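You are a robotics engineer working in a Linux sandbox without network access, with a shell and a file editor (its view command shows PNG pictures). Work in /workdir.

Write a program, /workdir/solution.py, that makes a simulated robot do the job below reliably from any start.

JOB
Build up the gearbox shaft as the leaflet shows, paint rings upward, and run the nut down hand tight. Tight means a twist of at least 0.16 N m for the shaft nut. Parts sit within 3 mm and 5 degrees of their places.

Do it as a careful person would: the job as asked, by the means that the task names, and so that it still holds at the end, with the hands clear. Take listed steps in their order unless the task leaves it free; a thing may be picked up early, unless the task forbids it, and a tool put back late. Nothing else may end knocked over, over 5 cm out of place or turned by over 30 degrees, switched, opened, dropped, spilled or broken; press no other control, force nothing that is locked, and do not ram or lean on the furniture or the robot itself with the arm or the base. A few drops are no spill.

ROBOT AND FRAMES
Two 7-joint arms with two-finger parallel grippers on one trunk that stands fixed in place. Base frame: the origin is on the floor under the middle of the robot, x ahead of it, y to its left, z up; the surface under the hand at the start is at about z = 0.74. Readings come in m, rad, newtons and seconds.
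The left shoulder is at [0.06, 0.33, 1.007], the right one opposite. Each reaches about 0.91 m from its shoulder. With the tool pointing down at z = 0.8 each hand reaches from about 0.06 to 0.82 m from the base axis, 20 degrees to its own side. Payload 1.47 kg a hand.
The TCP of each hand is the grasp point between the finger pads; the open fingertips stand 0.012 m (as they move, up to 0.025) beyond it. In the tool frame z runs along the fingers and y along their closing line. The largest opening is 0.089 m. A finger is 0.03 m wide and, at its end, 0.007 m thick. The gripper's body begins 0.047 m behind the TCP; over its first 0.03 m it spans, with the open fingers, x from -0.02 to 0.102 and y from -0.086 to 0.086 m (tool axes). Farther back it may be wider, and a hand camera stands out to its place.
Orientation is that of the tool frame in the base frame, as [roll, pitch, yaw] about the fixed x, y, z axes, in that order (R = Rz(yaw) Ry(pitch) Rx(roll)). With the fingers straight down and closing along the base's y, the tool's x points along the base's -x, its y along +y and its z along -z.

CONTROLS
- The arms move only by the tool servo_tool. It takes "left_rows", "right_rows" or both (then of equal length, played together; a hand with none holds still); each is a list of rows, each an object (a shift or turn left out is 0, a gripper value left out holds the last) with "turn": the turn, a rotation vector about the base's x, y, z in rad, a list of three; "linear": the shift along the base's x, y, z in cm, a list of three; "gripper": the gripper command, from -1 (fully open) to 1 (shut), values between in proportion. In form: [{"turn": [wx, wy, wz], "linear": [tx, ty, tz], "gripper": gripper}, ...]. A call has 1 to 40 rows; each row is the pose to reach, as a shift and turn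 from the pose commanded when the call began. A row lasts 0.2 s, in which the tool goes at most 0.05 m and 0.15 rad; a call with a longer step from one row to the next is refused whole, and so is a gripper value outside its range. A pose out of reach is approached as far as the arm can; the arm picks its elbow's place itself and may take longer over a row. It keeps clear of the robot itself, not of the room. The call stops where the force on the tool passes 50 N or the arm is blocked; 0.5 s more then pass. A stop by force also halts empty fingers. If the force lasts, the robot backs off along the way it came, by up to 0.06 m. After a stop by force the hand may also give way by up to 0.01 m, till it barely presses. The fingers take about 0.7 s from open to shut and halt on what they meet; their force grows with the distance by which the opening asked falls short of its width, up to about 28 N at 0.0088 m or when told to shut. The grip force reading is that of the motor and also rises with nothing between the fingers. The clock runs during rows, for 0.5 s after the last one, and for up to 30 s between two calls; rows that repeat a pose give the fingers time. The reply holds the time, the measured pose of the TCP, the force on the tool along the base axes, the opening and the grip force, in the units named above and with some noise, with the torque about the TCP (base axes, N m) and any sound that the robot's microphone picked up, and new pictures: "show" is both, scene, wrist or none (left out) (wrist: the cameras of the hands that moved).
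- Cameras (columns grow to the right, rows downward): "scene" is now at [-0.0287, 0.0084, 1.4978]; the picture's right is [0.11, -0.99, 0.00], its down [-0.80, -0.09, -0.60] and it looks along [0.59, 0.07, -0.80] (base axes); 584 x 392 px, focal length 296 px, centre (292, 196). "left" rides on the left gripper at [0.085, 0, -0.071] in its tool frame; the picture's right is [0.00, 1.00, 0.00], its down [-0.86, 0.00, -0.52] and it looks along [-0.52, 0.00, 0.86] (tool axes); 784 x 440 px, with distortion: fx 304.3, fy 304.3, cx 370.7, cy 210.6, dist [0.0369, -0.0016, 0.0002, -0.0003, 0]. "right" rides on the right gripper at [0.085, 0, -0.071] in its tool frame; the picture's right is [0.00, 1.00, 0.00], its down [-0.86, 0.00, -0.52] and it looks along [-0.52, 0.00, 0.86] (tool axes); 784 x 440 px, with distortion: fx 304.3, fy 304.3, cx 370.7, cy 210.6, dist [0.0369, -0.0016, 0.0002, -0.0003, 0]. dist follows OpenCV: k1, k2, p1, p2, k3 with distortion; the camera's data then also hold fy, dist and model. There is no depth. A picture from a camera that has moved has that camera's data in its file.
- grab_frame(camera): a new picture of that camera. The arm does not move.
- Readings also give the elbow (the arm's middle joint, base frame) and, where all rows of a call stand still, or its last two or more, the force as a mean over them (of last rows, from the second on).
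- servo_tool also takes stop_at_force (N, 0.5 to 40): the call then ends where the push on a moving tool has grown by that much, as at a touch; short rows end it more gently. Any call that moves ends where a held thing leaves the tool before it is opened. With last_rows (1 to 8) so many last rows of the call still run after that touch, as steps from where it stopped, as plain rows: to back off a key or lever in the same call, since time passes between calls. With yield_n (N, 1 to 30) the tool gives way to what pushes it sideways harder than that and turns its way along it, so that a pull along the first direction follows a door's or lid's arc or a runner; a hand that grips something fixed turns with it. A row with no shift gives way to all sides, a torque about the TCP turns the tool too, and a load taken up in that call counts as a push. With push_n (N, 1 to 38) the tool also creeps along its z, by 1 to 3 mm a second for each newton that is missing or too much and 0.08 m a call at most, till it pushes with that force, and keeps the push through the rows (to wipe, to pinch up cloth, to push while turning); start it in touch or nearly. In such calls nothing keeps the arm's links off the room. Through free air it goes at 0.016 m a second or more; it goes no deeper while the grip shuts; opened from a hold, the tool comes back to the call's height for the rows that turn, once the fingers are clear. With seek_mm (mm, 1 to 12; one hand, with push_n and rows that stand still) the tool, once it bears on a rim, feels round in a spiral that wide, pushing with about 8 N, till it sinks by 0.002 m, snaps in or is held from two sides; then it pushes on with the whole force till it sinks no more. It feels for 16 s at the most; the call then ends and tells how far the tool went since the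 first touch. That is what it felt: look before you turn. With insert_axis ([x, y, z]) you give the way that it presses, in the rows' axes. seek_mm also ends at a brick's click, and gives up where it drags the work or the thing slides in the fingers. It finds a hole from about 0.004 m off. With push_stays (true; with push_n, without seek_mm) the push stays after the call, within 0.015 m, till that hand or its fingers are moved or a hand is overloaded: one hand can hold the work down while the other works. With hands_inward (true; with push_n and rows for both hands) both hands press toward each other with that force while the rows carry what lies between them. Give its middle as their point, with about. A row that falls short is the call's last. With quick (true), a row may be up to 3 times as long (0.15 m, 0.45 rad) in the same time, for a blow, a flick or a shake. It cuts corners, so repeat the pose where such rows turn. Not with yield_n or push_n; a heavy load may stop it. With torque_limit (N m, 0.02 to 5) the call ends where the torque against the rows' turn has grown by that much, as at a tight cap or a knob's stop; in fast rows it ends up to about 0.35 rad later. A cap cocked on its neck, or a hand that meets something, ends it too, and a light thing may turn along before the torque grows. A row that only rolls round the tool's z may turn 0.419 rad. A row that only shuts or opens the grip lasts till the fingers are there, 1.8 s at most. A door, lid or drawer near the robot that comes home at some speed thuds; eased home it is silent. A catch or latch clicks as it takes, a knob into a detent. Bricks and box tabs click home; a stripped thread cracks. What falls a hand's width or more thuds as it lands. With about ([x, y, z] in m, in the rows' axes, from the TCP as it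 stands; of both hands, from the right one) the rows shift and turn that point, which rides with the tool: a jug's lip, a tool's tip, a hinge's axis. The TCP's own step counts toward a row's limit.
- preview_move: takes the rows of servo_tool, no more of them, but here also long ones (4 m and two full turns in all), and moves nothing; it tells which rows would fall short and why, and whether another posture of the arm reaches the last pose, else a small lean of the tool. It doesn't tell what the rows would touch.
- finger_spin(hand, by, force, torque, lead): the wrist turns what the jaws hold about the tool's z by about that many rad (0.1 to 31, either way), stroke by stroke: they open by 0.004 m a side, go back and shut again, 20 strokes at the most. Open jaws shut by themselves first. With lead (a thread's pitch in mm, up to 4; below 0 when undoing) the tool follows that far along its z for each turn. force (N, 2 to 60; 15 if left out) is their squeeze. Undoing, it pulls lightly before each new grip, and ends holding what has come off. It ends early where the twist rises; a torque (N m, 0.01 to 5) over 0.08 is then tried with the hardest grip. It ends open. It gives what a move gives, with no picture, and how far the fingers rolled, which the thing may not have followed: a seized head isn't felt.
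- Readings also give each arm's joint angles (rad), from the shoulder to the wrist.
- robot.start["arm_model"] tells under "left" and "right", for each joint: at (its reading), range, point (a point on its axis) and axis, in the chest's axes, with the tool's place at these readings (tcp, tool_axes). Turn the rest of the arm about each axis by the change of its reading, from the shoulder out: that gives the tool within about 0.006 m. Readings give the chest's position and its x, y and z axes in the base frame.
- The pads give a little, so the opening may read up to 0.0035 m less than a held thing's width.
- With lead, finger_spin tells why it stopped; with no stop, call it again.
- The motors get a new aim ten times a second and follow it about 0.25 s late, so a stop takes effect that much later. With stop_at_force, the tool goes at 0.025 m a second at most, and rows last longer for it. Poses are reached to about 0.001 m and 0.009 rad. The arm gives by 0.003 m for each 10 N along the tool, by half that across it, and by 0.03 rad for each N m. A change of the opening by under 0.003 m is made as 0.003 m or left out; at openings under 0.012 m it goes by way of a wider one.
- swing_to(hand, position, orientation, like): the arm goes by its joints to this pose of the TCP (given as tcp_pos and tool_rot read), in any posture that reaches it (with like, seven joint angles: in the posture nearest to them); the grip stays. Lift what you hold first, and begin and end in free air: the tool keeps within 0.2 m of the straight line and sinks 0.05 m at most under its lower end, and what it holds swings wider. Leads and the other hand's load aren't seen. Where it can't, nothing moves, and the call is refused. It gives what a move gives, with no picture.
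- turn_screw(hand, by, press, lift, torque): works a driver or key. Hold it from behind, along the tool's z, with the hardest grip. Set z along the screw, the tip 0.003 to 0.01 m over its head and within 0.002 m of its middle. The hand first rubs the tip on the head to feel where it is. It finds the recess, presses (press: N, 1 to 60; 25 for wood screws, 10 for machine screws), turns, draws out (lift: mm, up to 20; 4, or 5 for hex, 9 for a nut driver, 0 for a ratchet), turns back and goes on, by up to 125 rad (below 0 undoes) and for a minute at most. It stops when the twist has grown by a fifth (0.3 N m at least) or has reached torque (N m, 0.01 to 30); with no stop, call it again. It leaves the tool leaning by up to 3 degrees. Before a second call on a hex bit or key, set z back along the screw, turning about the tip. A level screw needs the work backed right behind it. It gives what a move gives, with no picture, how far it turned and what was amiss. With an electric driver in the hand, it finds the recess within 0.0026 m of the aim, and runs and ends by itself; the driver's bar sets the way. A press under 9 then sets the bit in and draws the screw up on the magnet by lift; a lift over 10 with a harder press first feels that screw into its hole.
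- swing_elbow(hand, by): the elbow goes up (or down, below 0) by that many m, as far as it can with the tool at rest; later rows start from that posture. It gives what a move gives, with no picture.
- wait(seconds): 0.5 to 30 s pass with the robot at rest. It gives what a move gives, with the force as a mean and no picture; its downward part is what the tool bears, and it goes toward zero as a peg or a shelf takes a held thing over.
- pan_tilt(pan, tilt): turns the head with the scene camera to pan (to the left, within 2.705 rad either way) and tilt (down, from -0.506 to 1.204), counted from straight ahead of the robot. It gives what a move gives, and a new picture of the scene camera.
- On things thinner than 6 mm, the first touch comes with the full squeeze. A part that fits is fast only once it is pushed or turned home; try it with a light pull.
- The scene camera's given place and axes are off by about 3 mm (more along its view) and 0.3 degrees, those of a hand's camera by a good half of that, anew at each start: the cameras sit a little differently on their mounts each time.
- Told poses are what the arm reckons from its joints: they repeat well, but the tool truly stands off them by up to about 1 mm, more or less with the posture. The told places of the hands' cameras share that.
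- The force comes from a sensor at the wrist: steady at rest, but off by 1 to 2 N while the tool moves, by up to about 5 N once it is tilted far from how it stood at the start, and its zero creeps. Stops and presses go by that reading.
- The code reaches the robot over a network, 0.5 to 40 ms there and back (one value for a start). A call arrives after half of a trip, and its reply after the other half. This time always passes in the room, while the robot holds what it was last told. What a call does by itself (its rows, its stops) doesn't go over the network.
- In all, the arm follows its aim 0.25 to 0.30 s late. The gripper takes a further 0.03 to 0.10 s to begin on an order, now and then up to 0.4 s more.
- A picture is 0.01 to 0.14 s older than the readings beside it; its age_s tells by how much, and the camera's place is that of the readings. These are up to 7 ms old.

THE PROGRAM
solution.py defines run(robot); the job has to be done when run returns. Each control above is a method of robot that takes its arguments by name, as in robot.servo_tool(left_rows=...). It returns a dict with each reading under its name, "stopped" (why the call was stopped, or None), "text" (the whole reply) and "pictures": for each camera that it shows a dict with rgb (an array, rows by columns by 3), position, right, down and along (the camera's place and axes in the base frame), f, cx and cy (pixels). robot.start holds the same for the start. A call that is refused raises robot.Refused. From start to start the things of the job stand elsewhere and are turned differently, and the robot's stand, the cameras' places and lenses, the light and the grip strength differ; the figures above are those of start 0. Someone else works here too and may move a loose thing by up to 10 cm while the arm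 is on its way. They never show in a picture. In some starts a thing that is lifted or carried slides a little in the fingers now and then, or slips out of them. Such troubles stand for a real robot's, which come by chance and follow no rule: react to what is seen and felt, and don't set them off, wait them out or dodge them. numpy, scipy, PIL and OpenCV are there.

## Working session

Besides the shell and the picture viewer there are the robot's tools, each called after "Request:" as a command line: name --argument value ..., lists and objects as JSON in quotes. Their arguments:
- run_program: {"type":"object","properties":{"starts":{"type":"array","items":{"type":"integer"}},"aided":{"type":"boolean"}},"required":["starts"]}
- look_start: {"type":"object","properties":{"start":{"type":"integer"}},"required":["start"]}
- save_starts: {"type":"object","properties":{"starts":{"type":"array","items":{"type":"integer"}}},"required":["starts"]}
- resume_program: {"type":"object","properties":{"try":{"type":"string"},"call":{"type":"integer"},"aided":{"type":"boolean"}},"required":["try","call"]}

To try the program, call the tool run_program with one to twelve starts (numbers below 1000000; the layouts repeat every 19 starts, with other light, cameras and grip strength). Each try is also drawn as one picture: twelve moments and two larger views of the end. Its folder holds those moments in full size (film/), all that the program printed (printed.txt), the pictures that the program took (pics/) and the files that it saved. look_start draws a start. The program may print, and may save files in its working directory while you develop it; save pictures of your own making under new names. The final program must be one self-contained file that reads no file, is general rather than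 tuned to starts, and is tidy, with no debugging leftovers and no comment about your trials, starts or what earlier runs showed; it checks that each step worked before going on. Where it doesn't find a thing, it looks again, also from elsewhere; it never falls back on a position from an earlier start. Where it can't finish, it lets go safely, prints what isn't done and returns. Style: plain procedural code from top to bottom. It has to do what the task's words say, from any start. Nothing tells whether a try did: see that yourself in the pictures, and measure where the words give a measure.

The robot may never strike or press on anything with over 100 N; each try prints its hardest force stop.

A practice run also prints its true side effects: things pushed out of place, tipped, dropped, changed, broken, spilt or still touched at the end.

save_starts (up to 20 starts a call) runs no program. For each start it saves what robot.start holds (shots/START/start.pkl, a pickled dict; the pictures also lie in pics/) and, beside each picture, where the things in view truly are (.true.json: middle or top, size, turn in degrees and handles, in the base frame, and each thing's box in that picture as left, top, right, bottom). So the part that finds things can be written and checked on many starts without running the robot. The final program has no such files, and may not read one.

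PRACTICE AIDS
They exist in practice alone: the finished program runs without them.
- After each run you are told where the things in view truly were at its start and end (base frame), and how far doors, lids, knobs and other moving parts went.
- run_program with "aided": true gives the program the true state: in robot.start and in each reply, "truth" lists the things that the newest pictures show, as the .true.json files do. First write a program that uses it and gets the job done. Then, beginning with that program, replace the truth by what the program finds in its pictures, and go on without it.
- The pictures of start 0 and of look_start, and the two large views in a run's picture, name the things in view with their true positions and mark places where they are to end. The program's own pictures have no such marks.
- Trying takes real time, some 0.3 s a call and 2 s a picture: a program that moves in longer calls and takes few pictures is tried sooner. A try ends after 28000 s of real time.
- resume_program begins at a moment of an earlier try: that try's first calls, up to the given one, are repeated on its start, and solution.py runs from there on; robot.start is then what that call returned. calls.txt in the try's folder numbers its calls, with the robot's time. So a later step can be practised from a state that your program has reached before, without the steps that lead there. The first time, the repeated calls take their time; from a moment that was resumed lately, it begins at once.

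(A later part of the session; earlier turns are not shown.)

```bash
cd /workdir && ls && wc -l src/*.py dev/*.py && cat src/a_head.py src/b_motion.py
```

```text
__pycache__
dev
final.sh
mk.sh
pics
runs
shots
solution.py
src
start0
v
   144 src/a_head.py
   294 src/b_motion.py
   249 src/c_vision.py
   269 src/d_find.py
   504 src/e_job.py
    51 dev/base.py
    33 dev/col.py
    15 dev/col2.py
    60 dev/collect.py
     6 dev/ed.py
    39 dev/geo.py
    54 dev/lib.py
    19 dev/mkclose.py
    12 dev/mont.py
    61 dev/overlay.py
    44 dev/rz.py
     5 dev/show1.py
     8 dev/show2.py
    16 dev/show3.py
    17 dev/show4.py
     9 dev/show5.py
    17 dev/stats.py
    11 dev/t.py
     7 dev/t2.py
    36 dev/tcal.py
    17 dev/tcarry.py
    12 dev/tclose.py
    24 dev/tdet.py
    13 dev/tleaf.py
     8 dev/tnut.py
    22 dev/tplan.py
    18 dev/tstray.py
    14 dev/tstray2.py
    14 dev/tstray3.py
     1 dev/x1.py
    14 dev/x2.py
    22 dev/x3.py
    71 dev/x4.py
    34 dev/x5.py
  2264 total
"""Builds up the gearbox output shaft and runs its nut down hand tight."""
from itertools import product
from types import SimpleNamespace

import cv2
import numpy as np
from scipy import ndimage
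from scipy.optimize import least_squares
from scipy.spatial.transform import Rotation
from scipy.stats import siegelslopes

MM = 0.001
TABLE = 0.74
UP = np.array([0.0, 0.0, 1.0])
HANDS = {"left": 1, "right": -1}
FULL_OPEN = 0.089
CAMERA = np.array([0.085, 0.0, -0.071])
LEAN = 0.75
LEANS = np.linspace(-0.9, LEAN, 12)
SHAFT_TOP = 0.231
OVER_TIP = 0.243
THREAD = 0.214
HIGH = TABLE + 0.30
PARKED = (0.36, 0.75, 1.10, 0.6, 0.0)
REST_HEIGHT = 0.012
HOVER = 0.07
CARRY = 0.046
PAD = 0.0158
ON_EDGE = 1.53
PITCH = 2.0
HAND_TIGHT = 0.3
PROBES = [(0, 0), (2, 0), (-2, 0), (0, 2), (0, -2), (4, 0), (-4, 0), (7, 0), (-7, 0)]
ALL_ROUND = np.arange(0.5, 5.8, 0.4)
SURVEY = [(-0.12, 0.36), (0.12, 0.36), (0.12, 0.11), (-0.12, 0.11)]
FARTHER = [(0.0, 0.1), (-0.1, 0.55), (0.15, 0.55), (0.32, 0.35)]

# Each search for a missing part: the camera's distance, the hand's first twist, and the least match worth a closer look.
SEARCHES = [(0.33, 0.5, 0.35), (0.27, 2.1, 0.2), (0.3, 3.7, 0.2)]

# Ranges of redness, yellowness and lightness, as colour_maps() measures them.
COLOURS = {
    "wood": ((-0.12, 0.12), (0.16, 0.55), (3.2, 5.2)),
    "dark": ((-0.08, 0.10), (-0.14, 0.12), (0.0, 4.8)),
    "steel": ((-0.08, 0.06), (-0.08, 0.11), (4.3, 6.0)),
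    "metal": ((-0.08, 0.10), (-0.08, 0.10), (0.0, 6.0)),
    "white": ((-0.06, 0.06), (-0.06, 0.10), (5.1, 6.0)),
    "paper": ((-0.12, 0.06), (-0.04, 0.18), (4.8, 6.0)),
    "cream": ((-0.20, -0.04), (0.11, 0.38), (5.1, 6.0)),
    "sallow": ((-0.70, -0.09), (0.15, 1.70), (3.8, 6.0)),
    "copper": ((0.02, 0.30), (0.57, 1.10), (3.7, 5.4)),
    "brass": ((-0.70, -0.12), (0.55, 1.70), (4.0, 5.6)),
    "nut": ((-0.60, -0.20), (0.45, 1.10), (4.2, 6.0)),
    "yellow": ((-1.10, -0.30), (0.60, 2.00), (5.0, 6.0)),
    "red": ((0.40, 1.40), (-0.05, 0.30), (3.8, 5.2)),
    "green": ((-1.60, -0.45), (0.20, 0.90), (4.5, 5.6)),
    "blue": ((-0.45, 0.02), (-0.90, -0.25), (4.3, 5.5)),
    "plate": ((-0.45, 0.05), (-0.80, -0.15), (3.2, 5.0)),
}


class Trouble(Exception):
    """A step did not work out."""


class Slipped(Trouble):
    """The held part left the fingers."""


class Hopeless(Exception):
    """Trying again will not help."""


def part_kind(name, radius, height, bore, grip, bands, rims, levels=(0.0,), skin="metal", wheel=None):
    """Sizes come in mm. grip is the height of the fingers' lowest point over the part's underside.

    bands are circles (colour, radius, height) and rims are sharp edges (radius, height).
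    levels are the heights over the table at which such a part may lie, and skin is its colour all round.
    A gear's wheel gives the heights between which it has its teeth; its first band is its paint ring.
    """
    low, high = wheel or (0, height)
    return SimpleNamespace(name=name, radius=radius * MM, height=height * MM, bore=bore * MM, grip=grip * MM,
                           bands=[(colour, r * MM, z * MM) for colour, r, z in bands], rims=np.array(rims) * MM,
                           levels=levels, skin=skin, is_gear=bool(wheel),
                           waist=(high + low) / 2 * MM, half=(high - low) / 2 * MM)


def loose(kind, at, axis=UP, trust=100.0):
    """A loose part, with the middle of its underside at that point. A doubted one needs views from several sides."""
    return SimpleNamespace(kind=kind, at=at, axis=axis, angle=0.0, trust=trust, sightings=[], doubted=True)


def middle_of(thing):
    """The middle of the part's widest portion."""
    return thing.at + thing.kind.waist * thing.axis


def lies_flat(thing):
    return thing.axis[2] == 1


def resting_height(kind, upness):
    """How high the part's middle lies over a flat surface when its axis has that upward component."""
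    rim = kind.radius * np.sqrt(np.clip(1 - upness ** 2, 0, 1)) + kind.half * abs(upness)
    return np.maximum(rim, np.maximum(kind.waist * upness, (kind.waist - kind.height) * upness))


WASHER = part_kind("thrust washer", 24, 4, 12.8, -3.5,
                   [("copper", 21, 4), ("copper", 16, 4), ("wood", 3, 4)],
                   [(13.1, 4), (23.9, 4)], (REST_HEIGHT, 0.0), skin="copper")
NEEDLES = part_kind("needle bearing", 16, 28, 12.8, 12,
                    [("cream", 14.4, 28)], [(12.7, 28), (16, 28)], skin="sallow")
RED = part_kind("red gear", 41.5, 28, 16.3, 3,
                [("red", 34.3, 15)], [(16.2, 27.5), (21.8, 28), (36.4, 15)], wheel=(0, 15))
RING = part_kind("synchro ring", 27, 8, 22.3, 1.2,
                 [("brass", 24, 8), ("wood", 10, 0)], [(22.25, 8), (25.3, 8)], skin="sallow")
HUB = part_kind("synchro hub", 26.5, 12, 12.8, 2,
                [("dark", 23, 12), ("dark", 19, 12), ("dark", 15.5, 12)], [(13, 12), (26, 12)])
SLEEVE = part_kind("shift sleeve", 32, 24, 27.1, 2,
                   [("dark", 29.6, 24)], [(27.1, 24), (31.9, 24), (27.1, 0), (31.9, 0)])
YELLOW = part_kind("yellow gear", 36.5, 28, 16.3, 8,
                   [("yellow", 28.3, 23)], [(16.9, 28), (31.25, 23)], wheel=(11, 23))
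GREEN = part_kind("green gear", 32, 19, 11.3, 2,
                  [("green", 21, 14)], [(11.2, 19), (16, 19), (23.9, 14)], wheel=(0, 14))
SPACER = part_kind("spacer tube", 15.5, 16, 11.3, 2.5,
                   [("steel", 13.5, 16)], [(11.2, 16), (15.4, 16)])
BLUE = part_kind("blue gear", 29, 19, 11.3, 2,
                 [("blue", 21, 14)], [(11.3, 19), (16.2, 19), (24.1, 14)], wheel=(0, 14))
BEARING = part_kind("ball bearing", 23.5, 14, 10.3, 2,
                    [("steel", 21.4, 14), ("dark", 16.7, 14), ("steel", 12.2, 14)],
                    [(10.25, 13.5), (13.75, 14), (19.6, 14), (23.3, 14)])
WHITE = part_kind("white gear", 26.5, 19, 10.3, 2,
                  [("white", 20.4, 14), ("steel", 14.5, 19)], [(10.25, 18.5), (22.6, 14)], wheel=(0, 14))
LOCK = part_kind("lock washer", 17, 4, 8.3, -3.5,
                 [("dark", 14.5, 4), ("dark", 11, 4), ("wood", 3, 4)], [(7.3, 4), (17, 4)], (REST_HEIGHT, 0.0))
NUT = part_kind("shaft nut", 13.5, 14, 8.1, 3,
                [("nut", 11, 14)], [(8.1, 14)], skin="sallow")
KINDS = [WASHER, NEEDLES, RED, RING, HUB, SLEEVE, YELLOW, GREEN, SPACER, BLUE, BEARING, WHITE, LOCK, NUT]
SHAFT_FOOT = part_kind("shaft", 36, 19, 0, 0, [("plate", 47, 12), ("dark", 32, 19)], [(36, 19), (36, 8)])

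# The leaflet's order: each part, the height at which its close fit begins, and that of its seat, in mm.
STEPS = [(WASHER, 122, 46), (NEEDLES, 122, 50), (RED, 78, 50), (RING, 78, 70), (HUB, 122, 78),
         (SLEEVE, 90, 70), (RING, 94, 90), (NEEDLES, 122, 90), (YELLOW, 118, 90), (WASHER, 122, 118),
         (GREEN, 176, 122), (SPACER, 176, 141), (BLUE, 176, 157), (BEARING, 207, 176), (WHITE, 207, 190),
         (LOCK, 231, 209), (NUT, 231, 214)]


# ---------------------------------------------------------------- arm geometry
# A pose is (x, y, z, yaw, lean): the TCP, the way the hand faces, and how far
# the fingers lean forward from straight down.

def heading(yaw):
    return np.array([np.cos(yaw), np.sin(yaw), 0.0])


def unit(vector):
    return vector / max(np.linalg.norm(vector), 1e-9)


def circle(count):
    angles = np.arange(count) * 2 * np.pi / count
    return np.column_stack([np.cos(angles), np.sin(angles), np.zeros(count)])


def across(axis):
    """Two directions square to that one and to each other."""
    return np.linalg.svd([axis])[2][1:]


def tool_axes(pose):
    ahead, lean = heading(pose[3]), pose[4]
    z = np.sin(lean) * ahead - np.cos(lean) * UP
    x = -np.cos(lean) * ahead - np.sin(lean) * UP
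    return np.column_stack([x, heading(pose[3] + np.pi / 2), z])


def shifted(pose, shift):
    return np.r_[pose[:3] + shift, pose[3:]]


def to_polar(arm, pose):
    """The pose as reach, bearing, height, twist and lean about the shoulder.

    The wrist's end stop lies at twist 0, so twist runs from 0 to a full turn.
    """
    x, y = pose[:2] - arm.shoulder[:2]
    bearing = np.arctan2(y, x)
    twist = arm.side * (pose[3] - bearing) % (2 * np.pi)
    return np.array([np.hypot(x, y), arm.side * bearing, pose[2], twist, pose[4]])


def from_polar(arm, polar):
    reach, bearing, z, twist, lean = polar
    x, y, _ = arm.shoulder + reach * heading(arm.side * bearing)
    return np.array([x, y, z, arm.side * (bearing + twist), lean])


def yaw_at(arm, point, twist):
    x, y = point[:2] - arm.shoulder[:2]
    return np.arctan2(y, x) + arm.side * twist


def fingertip(width):
    """How far the fingertips stand beyond the TCP; they swing on parallel links."""
    return np.sqrt(0.0547 ** 2 - (width / 2 - 0.0095) ** 2) - 0.0297


def finger_drop(lean, width):
    """How far the fingers' lowest point lies under the TCP."""
    return fingertip(width) * np.cos(lean) + PAD * abs(np.sin(lean))


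def forearm(arm, wrist):
    """The forearm's direction, with the elbow up."""
    x, y, z = wrist - arm.shoulder
    span = np.linalg.norm([x, y, z])
    bend = np.arccos(np.clip((0.351 ** 2 + span ** 2 - 0.298 ** 2) / (0.702 * span), -1, 1))
    rise = np.arctan2(z, np.hypot(x, y)) - bend - 0.22
    return np.cos(rise) * heading(np.arctan2(y, x)) + np.sin(rise) * UP


def wrist_of(arm, pose):
    z = tool_axes(pose)[:, 2]
    flange = pose[:3] - 0.247 * z
    along = forearm(arm, flange)
    return flange - 0.076 * unit(along - (along @ z) * z)


def in_reach(arm, pose):
    return 0.19 < np.linalg.norm(wrist_of(arm, pose) - arm.shoulder) < 0.641


def is_easy(arm, pose):
    """Whether the pose is in reach and keeps off the wrist's end stop."""
    return in_reach(arm, pose) and 0.35 < to_polar(arm, pose)[3] < 5.93


def hand_balls(width):
    """Balls (x, y, z, radius) that fill the gripper, in the tool frame."""
    half, tip = width / 2 / MM, fingertip(width) / MM
    finger = [(x, half + 4, tip - z, 4) for x in (-12, -4, 4, 12) for z in (4, 12, 20, 28, 36)]
    finger += [(x, half + 7, tip - z, 7) for x in (-4, 4) for z in (13, 23, 33)]
    finger += [(x, half + 11, tip - 45, 9) for x in (-7, 7)]
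    finger += [(0, half + 26, tip - 58, 11), (0, half + 34, tip - 74, 12)]
    finger += [(4, 28, -72, 28), (4, 22, -110, 32)]
    middle = [(4, 0, -72, 28), (-40, 0, -98, 26), (91, 0, -83, 22), (60, 0, -110, 12)]
    middle += [(0, 0, z, 46) for z in (-150, -185, -220, -255)]
    return np.array(finger + [(x, -y, z, r) for x, y, z, r in finger] + middle) * MM


def arm_balls(arm, pose, width):
    """Balls that fill gripper, wrist, forearm and the held part."""
    balls = hand_balls(width)
    balls[:, :3] = pose[:3] + balls[:, :3] @ tool_axes(pose).T
    wrist = wrist_of(arm, pose)
    along = forearm(arm, wrist)
    more = [(*(wrist - back * along), 0.07) for back in np.arange(0, 0.3, 0.05)]
    if arm.load:
        middle, axis = arm.hold @ tool_axes(pose).T
        spokes = (arm.load.radius - 0.007) * np.vstack([UP, circle(16)])[:, :2] @ across(axis)
        more += [(*point, 0.01) for point in pose[:3] + middle + (0.008 - arm.load.waist) * axis + spokes]
    return np.vstack([balls, more])


def clearance(balls, posts):
    """The least gap between balls and upright posts (x, y, radius, top)."""
    aside = np.linalg.norm(balls[:, None, :2] - posts[:, :2], axis=2) - posts[:, 2]
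    above = balls[:, None, 2] - posts[:, 3]
    return (np.hypot(aside.clip(0), above.clip(0)) - balls[:, None, 3]).min()


def shaft_posts(job):
    return np.array([(*job.shaft[:2], radius, TABLE + top)
                     for radius, top in ((0.013, SHAFT_TOP), (0.043, 0.12), (0.033, job.stack))])


def obstacles(job, but=None):
    """Posts that stand for the shaft, its plate with the four bolts, the leaflet, the rests and the loose things."""
    posts = list(shaft_posts(job))
    posts += [(*(job.shaft[:2] + 0.024 * np.array(cell)), 0.014, TABLE + (0.017 if abs(np.prod(cell)) == 4 else 0.012))
              for cell in product(range(-2, 3), repeat=2)]
    posts += [(x, y, 0.017, z) for x, y, z in job.leaflet]
    posts += [(x, y, 0.028, z + 0.004) for x, y, z in job.rests]
    for thing in job.things:
        if thing is not but:
            kind, (x, y, z) = thing.kind, middle_of(thing)
            radius = np.hypot(kind.radius, kind.half * np.hypot(*thing.axis[:2]))
            posts.append((x, y, radius, z + resting_height(kind, -thing.axis[2])))
    return np.array(posts)


def raised(arm, polar, height):
    """The polar pose at that height or over it, drawn in or out till it is in reach."""
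    for change in sorted(np.arange(-0.25, 0.15, 0.01), key=abs):
        moved = np.r_[polar[0] + change, polar[1], max(polar[2], height), polar[3:]]
        if in_reach(arm, from_polar(arm, moved)):
            break
    return moved


def sweep(arm, corners):
    """Poses, one a row, that lead through polar poses."""
    poses = []
    for a, b in zip(corners, corners[1:]):
        reach, bearing, z, twist, lean = b - a
        length = np.linalg.norm([reach, bearing * max(a[0], b[0]), z])
        count = int(np.ceil(max(length / 0.035, np.hypot(bearing + twist, lean) / 0.13) - 1e-3))
        poses += [from_polar(arm, a + (b - a) * (k + 1) / count) for k in range(count)]
    return poses or [from_polar(arm, corners[-1])]


def routes(arm, goal):
    """Ways to goal, the lowest first."""
    a, b = to_polar(arm, arm.pose), to_polar(arm, goal)
    ways, lean = [], a[4] if arm.load else 0.0
    if abs(a[3] - b[3]) < 2.5 or arm.load:
        ways += [[raised(arm, a, z), raised(arm, b, z)] for z in sorted((0, TABLE + 0.13, b[2], HIGH))]
    ways.append([raised(arm, a, HIGH), np.r_[PARKED[:3], a[3], lean], np.r_[PARKED[:3], b[3], lean],
                 raised(arm, b, HIGH)])
    return [sweep(arm, [a] + way + [b]) for way in ways]


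# ---------------------------------------------------------------- moving

def reading(job, arm, name):
    return np.array(job.reply[f"{arm.name}_{name}"], float)


def opening(job, arm):
    return float(job.reply[f"{arm.name}_grip_width"])


def measured_axes(job, arm):
    return Rotation.from_euler("xyz", reading(job, arm, "tool_rot")).as_matrix()


def take_stock(job, arm):
    """Take the measured pose for the commanded one."""
    arm.axes = measured_axes(job, arm)
    yaw = np.arctan2(-arm.axes[0, 1], arm.axes[1, 1])
    lean = np.arctan2(arm.axes[:, 2] @ heading(yaw), -arm.axes[2, 2])
    arm.pose = np.r_[reading(job, arm, "tcp_pos"), yaw, lean]


def rows_for(arm, poses):
    rows, last = [], np.zeros(3)
    for pose in poses:
        turn = Rotation.from_matrix(tool_axes(pose) @ arm.axes.T).as_rotvec()
        last = min((turn, turn - 2 * np.pi * unit(turn)), key=lambda t: np.linalg.norm(t - last))
        rows.append({"linear": (100 * (pose[:3] - arm.pose[:3])).tolist(), "turn": last.tolist()})
    return rows


def can_follow(job, arm, poses):
    picks = np.unique(np.linspace(0, len(poses) - 1, 40).round().astype(int))
    try:
        reply = job.robot.preview_move(**{f"{arm.name}_rows": rows_for(arm, [poses[k] for k in picks])})
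    except job.robot.Refused:
        return False
    return "fall short" not in reply["text"]


def follow(job, arm, poses, width=None, **options):
    """Play the poses as rows. Returns why the arm was stopped, or None."""
    while poses:
        rows = rows_for(arm, poses[:40])
        rows = rows[:next((k for k, row in enumerate(rows) if np.linalg.norm(row["turn"]) > 2.0), 40)]
        if width is not None:
            rows[0]["gripper"] = float(np.clip(1 - 2 * width / FULL_OPEN, -1, 1))
        job.reply = job.robot.servo_tool(**{f"{arm.name}_rows": rows}, **options)
        start, end, poses = arm.pose, poses[len(rows) - 1], poses[len(rows):]
        arm.pose, arm.axes = end, tool_axes(end)
        stopped, tcp = job.reply["stopped"], reading(job, arm, "tcp_pos")
        if stopped and "row's line" in stopped and np.allclose(start[3:], end[3:]):
            way = unit(end[:3] - start[:3])
            arm.pose = shifted(start, way * ((tcp - start[:3]) @ way))
            return stopped
        if stopped or np.linalg.norm(tcp - end[:3]) > 0.004:
            take_stock(job, arm)
            return stopped or "the arm fell short"
    return None


def slide(job, arm, goal, step=0.02, rest=0, **options):
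    """Move in a straight line, at most step a row, and stay for rest rows.

    Empty fingers that leave a part which they pressed on may be stopped as if they had lost it; they go on.
    """
    for _ in range(3):
        change = goal - arm.pose
        change[3] = (change[3] + np.pi) % (2 * np.pi) - np.pi
        count = int(max(np.linalg.norm(change[:3]) / step, np.linalg.norm(change[3:]) / 0.12)) + 1
        stopped = follow(job, arm, [arm.pose + change * min(k + 1, count) / count for k in range(count + rest)], **options)
        if arm.load or "left the tool" not in (stopped or ""):
            break
    return stopped


def travel(job, arm, goal, width=None, onward=(), ways=()):
    """Go to goal, with the other arm out of the way, if the poses onward can be followed from there."""
    for other in job.arms:
        if other is not arm:
            park(job, other)
    return take_way(job, arm, [*ways, *routes(arm, goal)], width, onward)


def take_way(job, arm, ways, width=None, onward=()):
    """Follow the first of those ways that is in reach and touches nothing. Returns whether there is one."""
    posts, widest = obstacles(job), max(width or 0.0, opening(job, arm))
    margin = min(0.012, *(clearance(arm_balls(arm, pose, widest), posts) - 0.002 for pose in (arm.pose, ways[0][-1])))
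    for poses in ways:
        if (all(in_reach(arm, pose) and clearance(arm_balls(arm, pose, widest), posts) > margin for pose in poses)
                and can_follow(job, arm, poses + list(onward))):
            stopped = follow(job, arm, poses + poses[-1:], width)
            if arm.load:
                check_hold(job, arm)
            if stopped:
                slide(job, arm, shifted(arm.pose, 0.04 * UP), stop_at_force=10)
                raise Trouble(stopped)
            return True
    return False


def is_wound(job, arm):
    return abs(reading(job, arm, "joint angles")[2]) > 0.4


def park(job, arm):
    """Take the arm to its side and unwind its shoulder there: its readings agree best within one posture."""
    goal = from_polar(arm, np.r_[PARKED[:3], to_polar(arm, arm.pose)[3], 0])
    if np.linalg.norm(goal[:3] - arm.pose[:3]) > 0.01 and not take_way(job, arm, routes(arm, goal)):
        raise Trouble(f"the {arm.name} arm finds no way back to its side")
    if is_wound(job, arm) and not arm.load:
        log("  unwind", arm.name, reading(job, arm, "joint angles"))
        like = [-PARKED[1], -0.2, 0.0, 2.0, 0.0, 1.4, float(reading(job, arm, "joint angles")[6])]
        job.reply = job.robot.swing_to(hand=arm.name, position=reading(job, arm, "tcp_pos").tolist(),
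                                       orientation=reading(job, arm, "tool_rot").tolist(), like=like)
        take_stock(job, arm)
        log("  unwound", reading(job, arm, "joint angles"))
```

```bash
cd /workdir && cat src/e_job.py
```

```text
# ---------------------------------------------------------------- gripping

def finger_corner(lean, width):
    """How far the fingers' lowest corner lies ahead of the TCP."""
    return fingertip(width) * np.sin(lean) - PAD * np.cos(lean)


def lean_for(kind):
    """The nut is held from straight above; for the rest the hand leans, to pass beside the shaft."""
    return 0.0 if kind is NUT else LEAN


def grip_pose(kind, at, yaw):
    """The pose that holds a part of that kind, for fitting, with the middle of its underside at that point."""
    width, lean = 2 * kind.radius, lean_for(kind)
    ahead = max(finger_corner(lean, width), 0.002) if lean else 0.0
    return np.r_[at - ahead * heading(yaw) + (kind.grip + finger_drop(lean, width)) * UP, yaw, lean]


def open_width(kind):
    return min(2 * kind.radius + 0.014, FULL_OPEN)


def set_grip(job, arm, width):
    follow(job, arm, [arm.pose] * 4, width)


def grasp(job, arm, thing):
    """Shut the fingers on the thing; if they don't meet its width, open them again. Returns whether they hold it."""
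    kind = thing.kind
    set_grip(job, arm, 0.0)
    state(job, arm, "gripped")
    tcp = np.r_[arm.pose[:2], reading(job, arm, "tcp_pos")[2]]
    if -0.0037 < opening(job, arm) - 2 * kind.radius < (0.005 if kind is NUT else 0.0015):
        arm.load, arm.hold = kind, np.array([middle_of(thing) - tcp, thing.axis]) @ tool_axes(arm.pose)
    else:
        set_grip(job, arm, open_width(kind))
    return bool(arm.load)


def check_hold(job, arm):
    kind = arm.load
    if "left the tool" in (job.reply["stopped"] or "") or opening(job, arm) < kind.radius:
        log("SLIP", kind.name, (held_at(job, arm) - job.shaft) / MM, job.reply["clock"], job.reply["text"][-60:].split("\n")[-1])
        arm.load, job.last_seen = None, np.r_[arm.pose[:2], TABLE]
        raise Slipped(f"the {kind.name} slipped out of the fingers")


def held_at(job, arm):
    """Where the held part's lowest point is, under its middle, by the arm's readings."""
    middle, axis = arm.hold @ tool_axes(arm.pose).T
    return reading(job, arm, "tcp_pos") + middle - resting_height(arm.load, axis[2].round(2)) * UP


def can_work_at(arm, pose):
    return is_easy(arm, pose) and is_easy(arm, shifted(pose, HOVER * UP))


def grips(job, thing):
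    """The ways (arm, pose) to take the thing as it is held for fitting, the best first."""
    kind, posts, rated = thing.kind, obstacles(job, thing), []
    yaws = thing.angle + np.arange(0.5, 6) * np.pi / 3 if kind is NUT else np.arange(36) * np.pi / 18
    for arm, yaw in product(fitting_arms(job, kind), yaws):
        pose = grip_pose(kind, thing.at, yaw)
        if lies_flat(thing) and can_work_at(arm, pose):
            room = clearance(empty_hand(arm, pose, kind), posts)
            reach, _, _, twist, _ = to_polar(arm, pose)
            if room > 0.003:
                rated.append((abs(twist - (np.pi if kind is NUT else 0.7)) + 6 * reach - 250 * min(room, 0.012), arm, pose))
    return [(arm, pose) for _, arm, pose in sorted(rated, key=lambda way: way[0])]


def empty_hand(arm, pose, kind):
    """Balls that fill the arm when its hand is open for such a part."""
    return arm_balls(SimpleNamespace(shoulder=arm.shoulder, load=None), pose, open_width(kind))


def laying(axis):
    """The lean for laying down a part with that axis in the tool frame, and the tilt that this leaves it with.

    One that the hand can't bring nearly upright is stood on its edge.
    """
    upright = np.arctan2(-axis[0], -axis[2])
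    lean = np.clip(upright, LEANS[0], LEANS[-1])
    if abs(upright - lean) > 0.5:
        lean = np.clip(upright - np.sign(upright) * ON_EDGE, LEANS[0], LEANS[-1])
    return lean, upright - lean


def turning_holds(thing, yaw):
    """Poses with that yaw from which the thing can be laid upright, or first on its edge, each with a merit."""
    kind, middle = thing.kind, middle_of(thing)
    for lean, aside, shy in product(LEANS, (0.0, -0.005, 0.005, -0.01, 0.01), (0.0, 0.003, 0.006, 0.01)):
        axes = tool_axes([0, 0, 0, yaw, lean])
        axis = thing.axis @ axes
        last_lean, tilt = laying(axis)
        miss = abs(tilt) if abs(tilt) < 1 or thing.axis[2] > -0.3 else 5 * abs(abs(tilt) - ON_EDGE)
        heights = ((lean, middle[2] - TABLE - MM), (last_lean, resting_height(kind, np.cos(tilt)) + MM))
        depth = min(0.012, *((z + aside * np.sin(a) - PAD * abs(np.sin(a))) / np.cos(a) for a, z in heights)) - shy
        line = np.linspace(-1, 1, 9) * kind.half
        bite = np.minimum(depth - line * axis[2], PAD - abs(aside + line * axis[0])).clip(0, 0.006)
        if miss < 0.5 and bite.max() > 0.002:
            tcp = middle - axes @ [aside, 0, fingertip(2 * kind.radius) - depth]
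            yield 200 * (bite.max() + bite.mean()) - 4 * miss - 5 * abs(axis[1]), np.r_[tcp, yaw, lean]


def turning_grips(job, thing):
    """The ways (arm, pose) to take the thing so as to lay it down anew, the best first."""
    yaws = np.arctan2(thing.axis[1], thing.axis[0]) + np.arange(24) * np.pi / 12
    holds = [hold for yaw in yaws if abs(thing.axis @ heading(yaw + np.pi / 2)) < 0.2 for hold in turning_holds(thing, yaw)]
    rated = []
    for arm, (merit, pose) in product(job.arms, holds):
        reach, _, _, twist, lean = to_polar(arm, pose)
        rated.append((2 * reach + abs(lean) - 0.8 * lean * np.cos(twist) - merit, arm, pose))
    posts, ways = obstacles(job, thing), {}
    for _, arm, pose in sorted(rated, key=lambda way: way[0]):
        if len(ways) < 15 and (arm.name, *pose[3:]) not in ways and can_work_at(arm, pose):
            balls = empty_hand(arm, pose, thing.kind)
            if (balls[:, 2] - balls[:, 3]).min() > TABLE + MM and clearance(balls, posts) > MM:
                ways[(arm.name, *pose[3:])] = arm, pose
    return list(ways.values())


def pick(job, thing, ways):
    """Take the thing in the first of those ways that the arm can follow. Returns that arm, or None."""
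    kind = thing.kind
    for arm, pose in ways[:15]:
        if travel(job, arm, shifted(pose, HOVER * UP), open_width(kind), onward=[pose]):
            break
    else:
        return None
    log("hover", arm.name, to_polar(arm, pose), (pose[:3] - job.shaft) / MM)
    if not thing.doubted:
        thing.doubted = True
        seen = examine(look(job, arm), kind, thing.at)
        log("  seen", (seen.at - thing.at)[:2] / MM, round(float(seen.trust), 2))
        if seen.trust < 0.15 or np.linalg.norm(seen.at - thing.at) > 0.003:
            raise Trouble(f"the {kind.name} may have moved")
    if (slide(job, arm, shifted(pose, 0.035 * UP), stop_at_force=8)
            or slide(job, arm, pose, 0.003, rest=1, stop_at_force=5)):
        height = reading(job, arm, "tcp_pos")[2] - pose[2]
        log("TOUCH", height / MM)
        slide(job, arm, shifted(pose, (HOVER if height > 0.003 else height + 0.001) * UP))
        if height > 0.003:
            raise Trouble(f"something is in the way at the {kind.name}")
    if not grasp(job, arm, thing):
        slide(job, arm, shifted(pose, HOVER * UP))
        raise Trouble(f"the fingers missed the {kind.name}")
    forget(job, thing)
    if lies_flat(thing) and thing.at[2] > TABLE + 0.01:
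        job.rests.append(thing.at)
    follow(job, arm, [shifted(arm.pose, part * CARRY * UP) for part in (0.08, 0.2, 0.4, 0.7, 1)])
    check_hold(job, arm)
    return arm


def lower(job, arm, height, step, force):
    """Lower the held part's underside to that height over the table. Returns the height that it got to."""
    z = reading(job, arm, "tcp_pos")[2] + TABLE + height - held_at(job, arm)[2]
    slide(job, arm, np.r_[arm.pose[:2], z, arm.pose[3:]], step, stop_at_force=force)
    check_hold(job, arm)
    state(job, arm, f"lower {height / MM:.0f}: {(held_at(job, arm)[2] - TABLE) / MM:.1f}")
    return held_at(job, arm)[2] - TABLE


def let_go(job, arm, kind):
    slide(job, arm, np.r_[arm.pose[:2], reading(job, arm, "tcp_pos")[2], arm.pose[3:]], rest=3, width=open_width(kind))
    arm.load = None


def resting_places(job, arm):
    """Poses that lay the held part on a free spot from which it is easy to take, each with the part as it will lie."""
    kind, posts, (lean, tilt) = arm.load, obstacles(job), laying(arm.hold[1])
    spots = [job.shaft + [x, y, 0] for x in np.arange(-0.16, 0.13, 0.04) for y in np.arange(-0.48, 0.49, 0.04)]
    twists = sorted(ALL_ROUND, key=lambda twist: 0.2 * abs(twist - to_polar(arm, arm.pose)[3]) - lean * np.cos(twist))
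    for spot, twist in product(sorted(spots, key=lambda spot: np.linalg.norm(spot - arm.pose[:3])), twists[:5]):
        pose = np.r_[spot, yaw_at(arm, spot, twist), lean]
        pose = shifted(pose, resting_height(kind, np.cos(tilt)) * UP - tool_axes(pose) @ arm.hold[0])
        if (clearance(np.array([[*spot, kind.radius]]), posts) > 0.025 and can_work_at(arm, pose)
                and clearance(empty_hand(arm, pose, kind), posts) > 0.006):
            axis = UP if abs(tilt) < 1 else np.sign(tilt) * heading(pose[3])
            thing = loose(kind, spot + resting_height(kind, axis[2]) * UP - kind.waist * axis, axis, 0.0)
            if len(grips(job, thing) if lies_flat(thing) else turning_grips(job, thing)) > 2:
                yield pose, thing


def put_down(job, arm):
    for pose, thing in resting_places(job, arm):
        if travel(job, arm, shifted(pose, CARRY * UP), onward=[pose]):
            log("put", to_polar(arm, pose), (thing.at - job.shaft) / MM, thing.axis)
            lower(job, arm, 0.012, 0.005, 8)
            lower(job, arm, -0.005, 0.002, 4)
            let_go(job, arm, thing.kind)
            job.things.append(thing)
            slide(job, arm, shifted(pose, HOVER * UP))
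            return
    raise Trouble(f"there is no room to lay the {arm.load.name} down")


def fetch(job, thing):
    """Lift the thing in the grip that it is fitted with. Returns the arm."""
    arm = pick(job, thing, grips(job, thing))
    if arm:
        return arm
    arm = pick(job, thing, turning_grips(job, thing))
    if not arm:
        raise Trouble(f"the {thing.kind.name} is out of reach")
    put_down(job, arm)
    raise Trouble(f"the {thing.kind.name} had to be laid down anew")


# ---------------------------------------------------------------- fitting

def over_shaft(job, arm, kind):
    """The poses that hold such a part just over the shaft's tip, the nearest first."""
    twists = (np.pi,) if kind is NUT else (0.5, 0.9, 5.7, 5.3)
    poses = [grip_pose(kind, job.shaft + OVER_TIP * UP, yaw_at(arm, job.shaft, twist))
             for twist in sorted(twists, key=lambda twist: abs(twist - to_polar(arm, arm.pose)[3]) > 2.6)]
    return [pose for pose in poses if is_easy(arm, pose)]


def fitting_arms(job, kind):
    return [arm for arm in job.arms if over_shaft(job, arm, kind)]


def exposure(arm, poses, posts):
    """How much of the way the held part spends high up or over other things."""
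    points = np.array(poses)[:, :3]
    aside = np.linalg.norm(points[:, None, :2] - posts[:, :2], axis=2) - posts[:, 2] - arm.load.radius
    return np.sum(3 * (points[:, 2] - TABLE - 0.03) + (0.5 - aside.min(1) / 0.02).clip(0, 1))


def low_routes(job, arm, goal):
    """Ways to goal that keep low over the table and rise only beside the shaft, the safest first."""
    start, end = to_polar(arm, arm.pose), to_polar(arm, goal)
    low, ways = shifted(goal, (CARRY - OVER_TIP) * UP), []
    for shift in np.vstack([distance * circle(12) for distance in (0.09, 0.115, 0.15, 0.2)]):
        foot = shifted(low, shift)
        aside = unit(np.cross(UP, (foot - arm.pose)[:3]))
        riser = np.r_[to_polar(arm, foot)[:3], end[3:]]
        for bend in (0, 0.04, -0.04, 0.08, -0.08, 0.15, -0.15):
            bow = np.r_[to_polar(arm, shifted((arm.pose + foot) / 2, bend * aside))[:3], (start + end)[3:] / 2]
            ways.append(sweep(arm, [start, bow, riser, np.r_[riser[:2], end[2:]], end]))
    posts = obstacles(job)
    return sorted(ways, key=lambda poses: exposure(arm, poses, posts))


def go_to_shaft(job, arm, kind):
    for goal in over_shaft(job, arm, kind):
        if travel(job, arm, goal, ways=low_routes(job, arm, goal) if arm.load else ()):
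            return
    raise Trouble("there is no way to the shaft")


def feel(job, arm, middle, way, play):
    """Move the held part sideways till its bore touches the shaft. Returns how far from middle that is."""
    start = (arm.pose - middle)[:3] @ way
    near = max(start, play - 0.002)
    steps = np.r_[np.arange(near, start, -0.004)[::-1], np.arange(near, play + 0.007, 0.0006)]
    touched = follow(job, arm, [shifted(middle, step * way) for step in steps], stop_at_force=2.5)
    check_hold(job, arm)
    if not touched:
        raise Trouble(f"the shaft is not inside the {arm.load.name}")
    return (reading(job, arm, "tcp_pos") - middle[:3]) @ way


def centre(job, arm):
    """Centre the held part round the thread by touch, and learn from that where the shaft is."""
    play, sound = arm.load.bore - 0.0076, True
    for way in (heading(arm.pose[3]), heading(arm.pose[3] + np.pi / 2)):
        middle = arm.pose
        ahead = feel(job, arm, middle, way, play)
        behind = feel(job, arm, middle, -way, 2 * play - ahead)
        sound = sound and abs((ahead + behind) / 2 - play) < 0.001
        log("  centre", round((ahead - behind) / 2 / MM, 2), "play", round(((ahead + behind) / 2 - play) / MM, 2))
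        slide(job, arm, shifted(middle, (ahead - behind) / 2 * way), 0.006)
    log("  felt shaft", arm.name, (held_at(job, arm) - job.shaft)[:2] / MM)
    if sound:
        job.felt.append(held_at(job, arm)[:2])
        job.shaft[:2] = np.median(job.felt, axis=0)


def slip_over_tip(job, arm):
    """Lower the held part over the shaft's tip; where it lands on the tip, try a little to each side."""
    over = arm.pose
    for ahead, aside in PROBES:
        slide(job, arm, shifted(over, MM * (ahead * heading(over[3]) + aside * heading(over[3] + np.pi / 2))))
        if lower(job, arm, THREAD, 0.002, 4) < SHAFT_TOP - 0.005:
            return
        slide(job, arm, shifted(arm.pose, 0.008 * UP))
    raise Trouble(f"the {arm.load.name} does not go over the shaft's tip")


def lead_down(job, arm, gate, seat):
    """Lead the held part from the thread down to its seat. Returns whether it was felt to land there."""
    kind = arm.load
    if kind is not LOCK:
        centre(job, arm)
    if gate < THREAD - 0.01:
        lower(job, arm, gate + 0.004, 0.005, 5)
    if kind is BEARING:
        lower(job, arm, gate - 0.008, 0.0015, 10)
        return False
    for force in (5, 8, 10):
        height = lower(job, arm, seat - 0.005, 0.002, force)
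        if height < seat + 0.007:
            break
    spy(job, arm, "down")
    return abs(height - seat) < 0.0015


def on_top(job, kind, yaw, lean, width):
    """The pose in which the fingers, astride the shaft, would touch such a part if it lay at table height."""
    ahead = max(finger_corner(lean, width), 0.0) * heading(yaw)
    return np.r_[job.shaft - ahead + (kind.height + finger_drop(lean, width)) * UP, yaw, lean]


def touch_top(job, arm, kind, seat):
    """Press lightly on the part that was just let go. Returns its underside's height."""
    width = 2 * kind.bore + 0.003
    base = on_top(job, kind, arm.pose[3], lean_for(kind), width)
    height = arm.pose[2] - grip_pose(kind, job.shaft, 0)[2]
    slide(job, arm, shifted(base, (height + 0.006) * UP), 0.008, width=open_width(kind))
    set_grip(job, arm, width)
    for step, force in ((0.002, 5), (0.001, 15)):
        slide(job, arm, shifted(base, (seat - 0.006) * UP), step, rest=1, stop_at_force=force)
        height = reading(job, arm, "tcp_pos")[2] - base[2]
        state(job, arm, f"PRESS {height / MM:.1f}")
        if height < seat + 0.0012:
            break
    slide(job, arm, shifted(base, (height + 0.005) * UP), 0.005)
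    set_grip(job, arm, open_width(kind))
    return height


def press_bearing_home(job, seat):
    """Push the bearing down its tight seat from straight above. Returns its underside's height."""
    width = 0.03
    for arm in nearest_first(job, job.shaft):
        base = on_top(job, BEARING, yaw_at(arm, job.shaft, 0.9), 0.0, width)
        over = shifted(base, (OVER_TIP - BEARING.height) * UP)
        if travel(job, arm, over, width):
            break
    else:
        raise Hopeless("no hand gets over the shaft")
    for turn in (0, 1.2, 0, 1.2):
        over[3] = base[3] + arm.side * turn
        slide(job, arm, over)
        slide(job, arm, np.r_[base[:3] + (seat - 0.006) * UP, over[3:]], 0.002, rest=1, stop_at_force=5)
        height = reading(job, arm, "tcp_pos")[2] - base[2]
        for force in (18, 28, 38, 38) if height > seat - 0.004 else ():
            job.reply = job.robot.servo_tool(**{f"{arm.name}_rows": [{}] * 15}, push_n=force, yield_n=1.5)
            take_stock(job, arm)
            sunk, height = height - (arm.pose[2] - base[2]), arm.pose[2] - base[2]
            state(job, arm, f"PRESS {force} {height / MM:.1f}")
            if height < seat + 0.002 and sunk < 0.0005:
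                break
        slide(job, arm, np.r_[arm.pose[:2], over[2], arm.pose[3:]], 0.008)
        if height < seat + 0.002:
            break
    return height


def take_up_again(job, arm, kind, height):
    """Grip a part that hangs on the shaft at that height."""
    at = job.shaft + height * UP
    slide(job, arm, grip_pose(kind, at, arm.pose[3]), 0.003, stop_at_force=5)
    if not grasp(job, arm, loose(kind, at)):
        raise Trouble(f"the fingers missed the {kind.name} on the shaft")


def back_off(job, arm):
    """Leave the shaft: a leaning, empty hand draws back, any other goes up over the tip."""
    if arm.load:
        lower(job, arm, OVER_TIP, 0.005, 20)
    elif arm.pose[4] < LEAN / 2:
        slide(job, arm, shifted(arm.pose, 0.03 * UP), 0.008)
    else:
        slide(job, arm, shifted(arm.pose, 0.012 * UP), 0.006)
        slide(job, arm, shifted(arm.pose, 0.03 * UP - 0.09 * heading(arm.pose[3])), 0.025)


def seat_part(job, arm, kind, gate, seat):
    """Bring a part that is held over the shaft, or hangs on it, toward its seat. Returns the height at which it lies."""
    height, lowest = OVER_TIP if arm.load else touch_top(job, arm, kind, seat), 0.0
    for _ in range(3):
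        if height < seat + 0.002:
            break
        try:
            if arm.load:
                slip_over_tip(job, arm)
            else:
                take_up_again(job, arm, kind, height)
                lower(job, arm, THREAD, 0.005, 20)
            landed, lowest = lead_down(job, arm, gate, seat), seat
        except Slipped as trouble:
            print(trouble)
            landed = False
        let_go(job, arm, kind)
        if kind is BEARING:
            return gate
        height = seat if landed else max(lowest, touch_top(job, arm, kind, seat))
    return height


def spin(job, arm, by):
    """Turn the nut with the fingers. Returns whether it has come tight."""
    job.reply = job.robot.finger_spin(hand=arm.name, by=by, force=15, torque=HAND_TIGHT, lead=float(np.sign(by)) * PITCH)
    take_stock(job, arm)
    state(job, arm, f"spin {(arm.pose[2] - grip_pose(NUT, job.shaft, 0)[2]) / MM:.1f}")
    arm.load = None
    return "torque asked for" in (job.reply["stopped"] or "")


def run_nut_down(job, arm, seat):
    """Set the nut on the thread and spin it till it stays tight. Returns the height at which it sits."""
    if arm.load:
        slip_over_tip(job, arm)
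    else:
        height = touch_top(job, arm, NUT, seat)
        if height < seat - 0.0025:
            return height
        take_up_again(job, arm, NUT, height)
    spy(job, arm, "down")
    for _ in range(6):
        if spin(job, arm, 25) and spin(job, arm, 1):
            return touch_top(job, arm, NUT, seat)
    raise Hopeless("the shaft nut does not come tight")


def fit(job, arm, kind, gate, seat):
    """Bring the part to its seat and make sure that it is there. An empty hand feels whether it fell over the shaft."""
    go_to_shaft(job, arm, kind)
    spy(job, arm, "over")
    try:
        height = run_nut_down(job, arm, seat) if kind is NUT else seat_part(job, arm, kind, gate, seat)
    finally:
        back_off(job, arm)
    if kind is BEARING:
        height = press_bearing_home(job, seat)
    if height < seat - 0.0025:
        raise Trouble(f"the {kind.name} is not on the shaft")
    if height > seat + 0.0025:
        raise Hopeless(f"the {kind.name} does not go down to its seat")
    job.stack = max(job.stack, seat + kind.height)


# ---------------------------------------------------------------- the job

def do_step(job, kind, gate, seat):
    searches = list(SEARCHES)
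    for _ in range(25):
        try:
            for arm in job.arms:
                if arm.load:
                    put_down(job, arm)
                if is_wound(job, arm):
                    park(job, arm)
            thing = locate(job, kind) or search(job, kind, *searches[0])
            if thing:
                return fit(job, fetch(job, thing), kind, gate, seat)
            searches.pop(0)
            return fit(job, fitting_arms(job, kind)[0], kind, gate, seat)
        except (Trouble, job.robot.Refused) as trouble:
            print(trouble)
        if not searches:
            raise Hopeless(f"the {kind.name} is nowhere in sight")
    raise Hopeless(f"the {kind.name} could not be fitted")


def withdraw(job, arm):
    """Lay down what the hand holds and take it clear of the work."""
    for _ in range(3):
        try:
            if arm.load:
                put_down(job, arm)
            return park(job, arm)
        except (Trouble, job.robot.Refused) as trouble:
            print(trouble)


def run(robot):
    arms = [SimpleNamespace(name=name, side=side, shoulder=np.array([0.06, 0.33 * side, 1.007]), load=None)
            for name, side in HANDS.items()]
    job = SimpleNamespace(robot=robot, reply=robot.start, arms=arms, mounts={name: np.zeros(6) for name in HANDS},
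                          todo=[kind for kind, _, _ in STEPS], things=[], rests=[], felt=[], stack=0.046)
    for arm in arms:
        take_stock(job, arm)
        follow(job, arm, sweep(arm, [to_polar(arm, arm.pose), np.array(PARKED)]))
        park(job, arm)
    try:
        find_fixtures(job)
        job.last_seen = job.shaft
        survey(job)
        for kind, gate, seat in STEPS:
            do_step(job, kind, gate * MM, seat * MM)
            job.todo.pop(0)
        print("the shaft is built up and its nut is tight")
    except (Trouble, Hopeless, robot.Refused) as trouble:
        print(f"{trouble}; not fitted: " + ", ".join(kind.name for kind in job.todo))
    for arm in arms:
        withdraw(job, arm)
```

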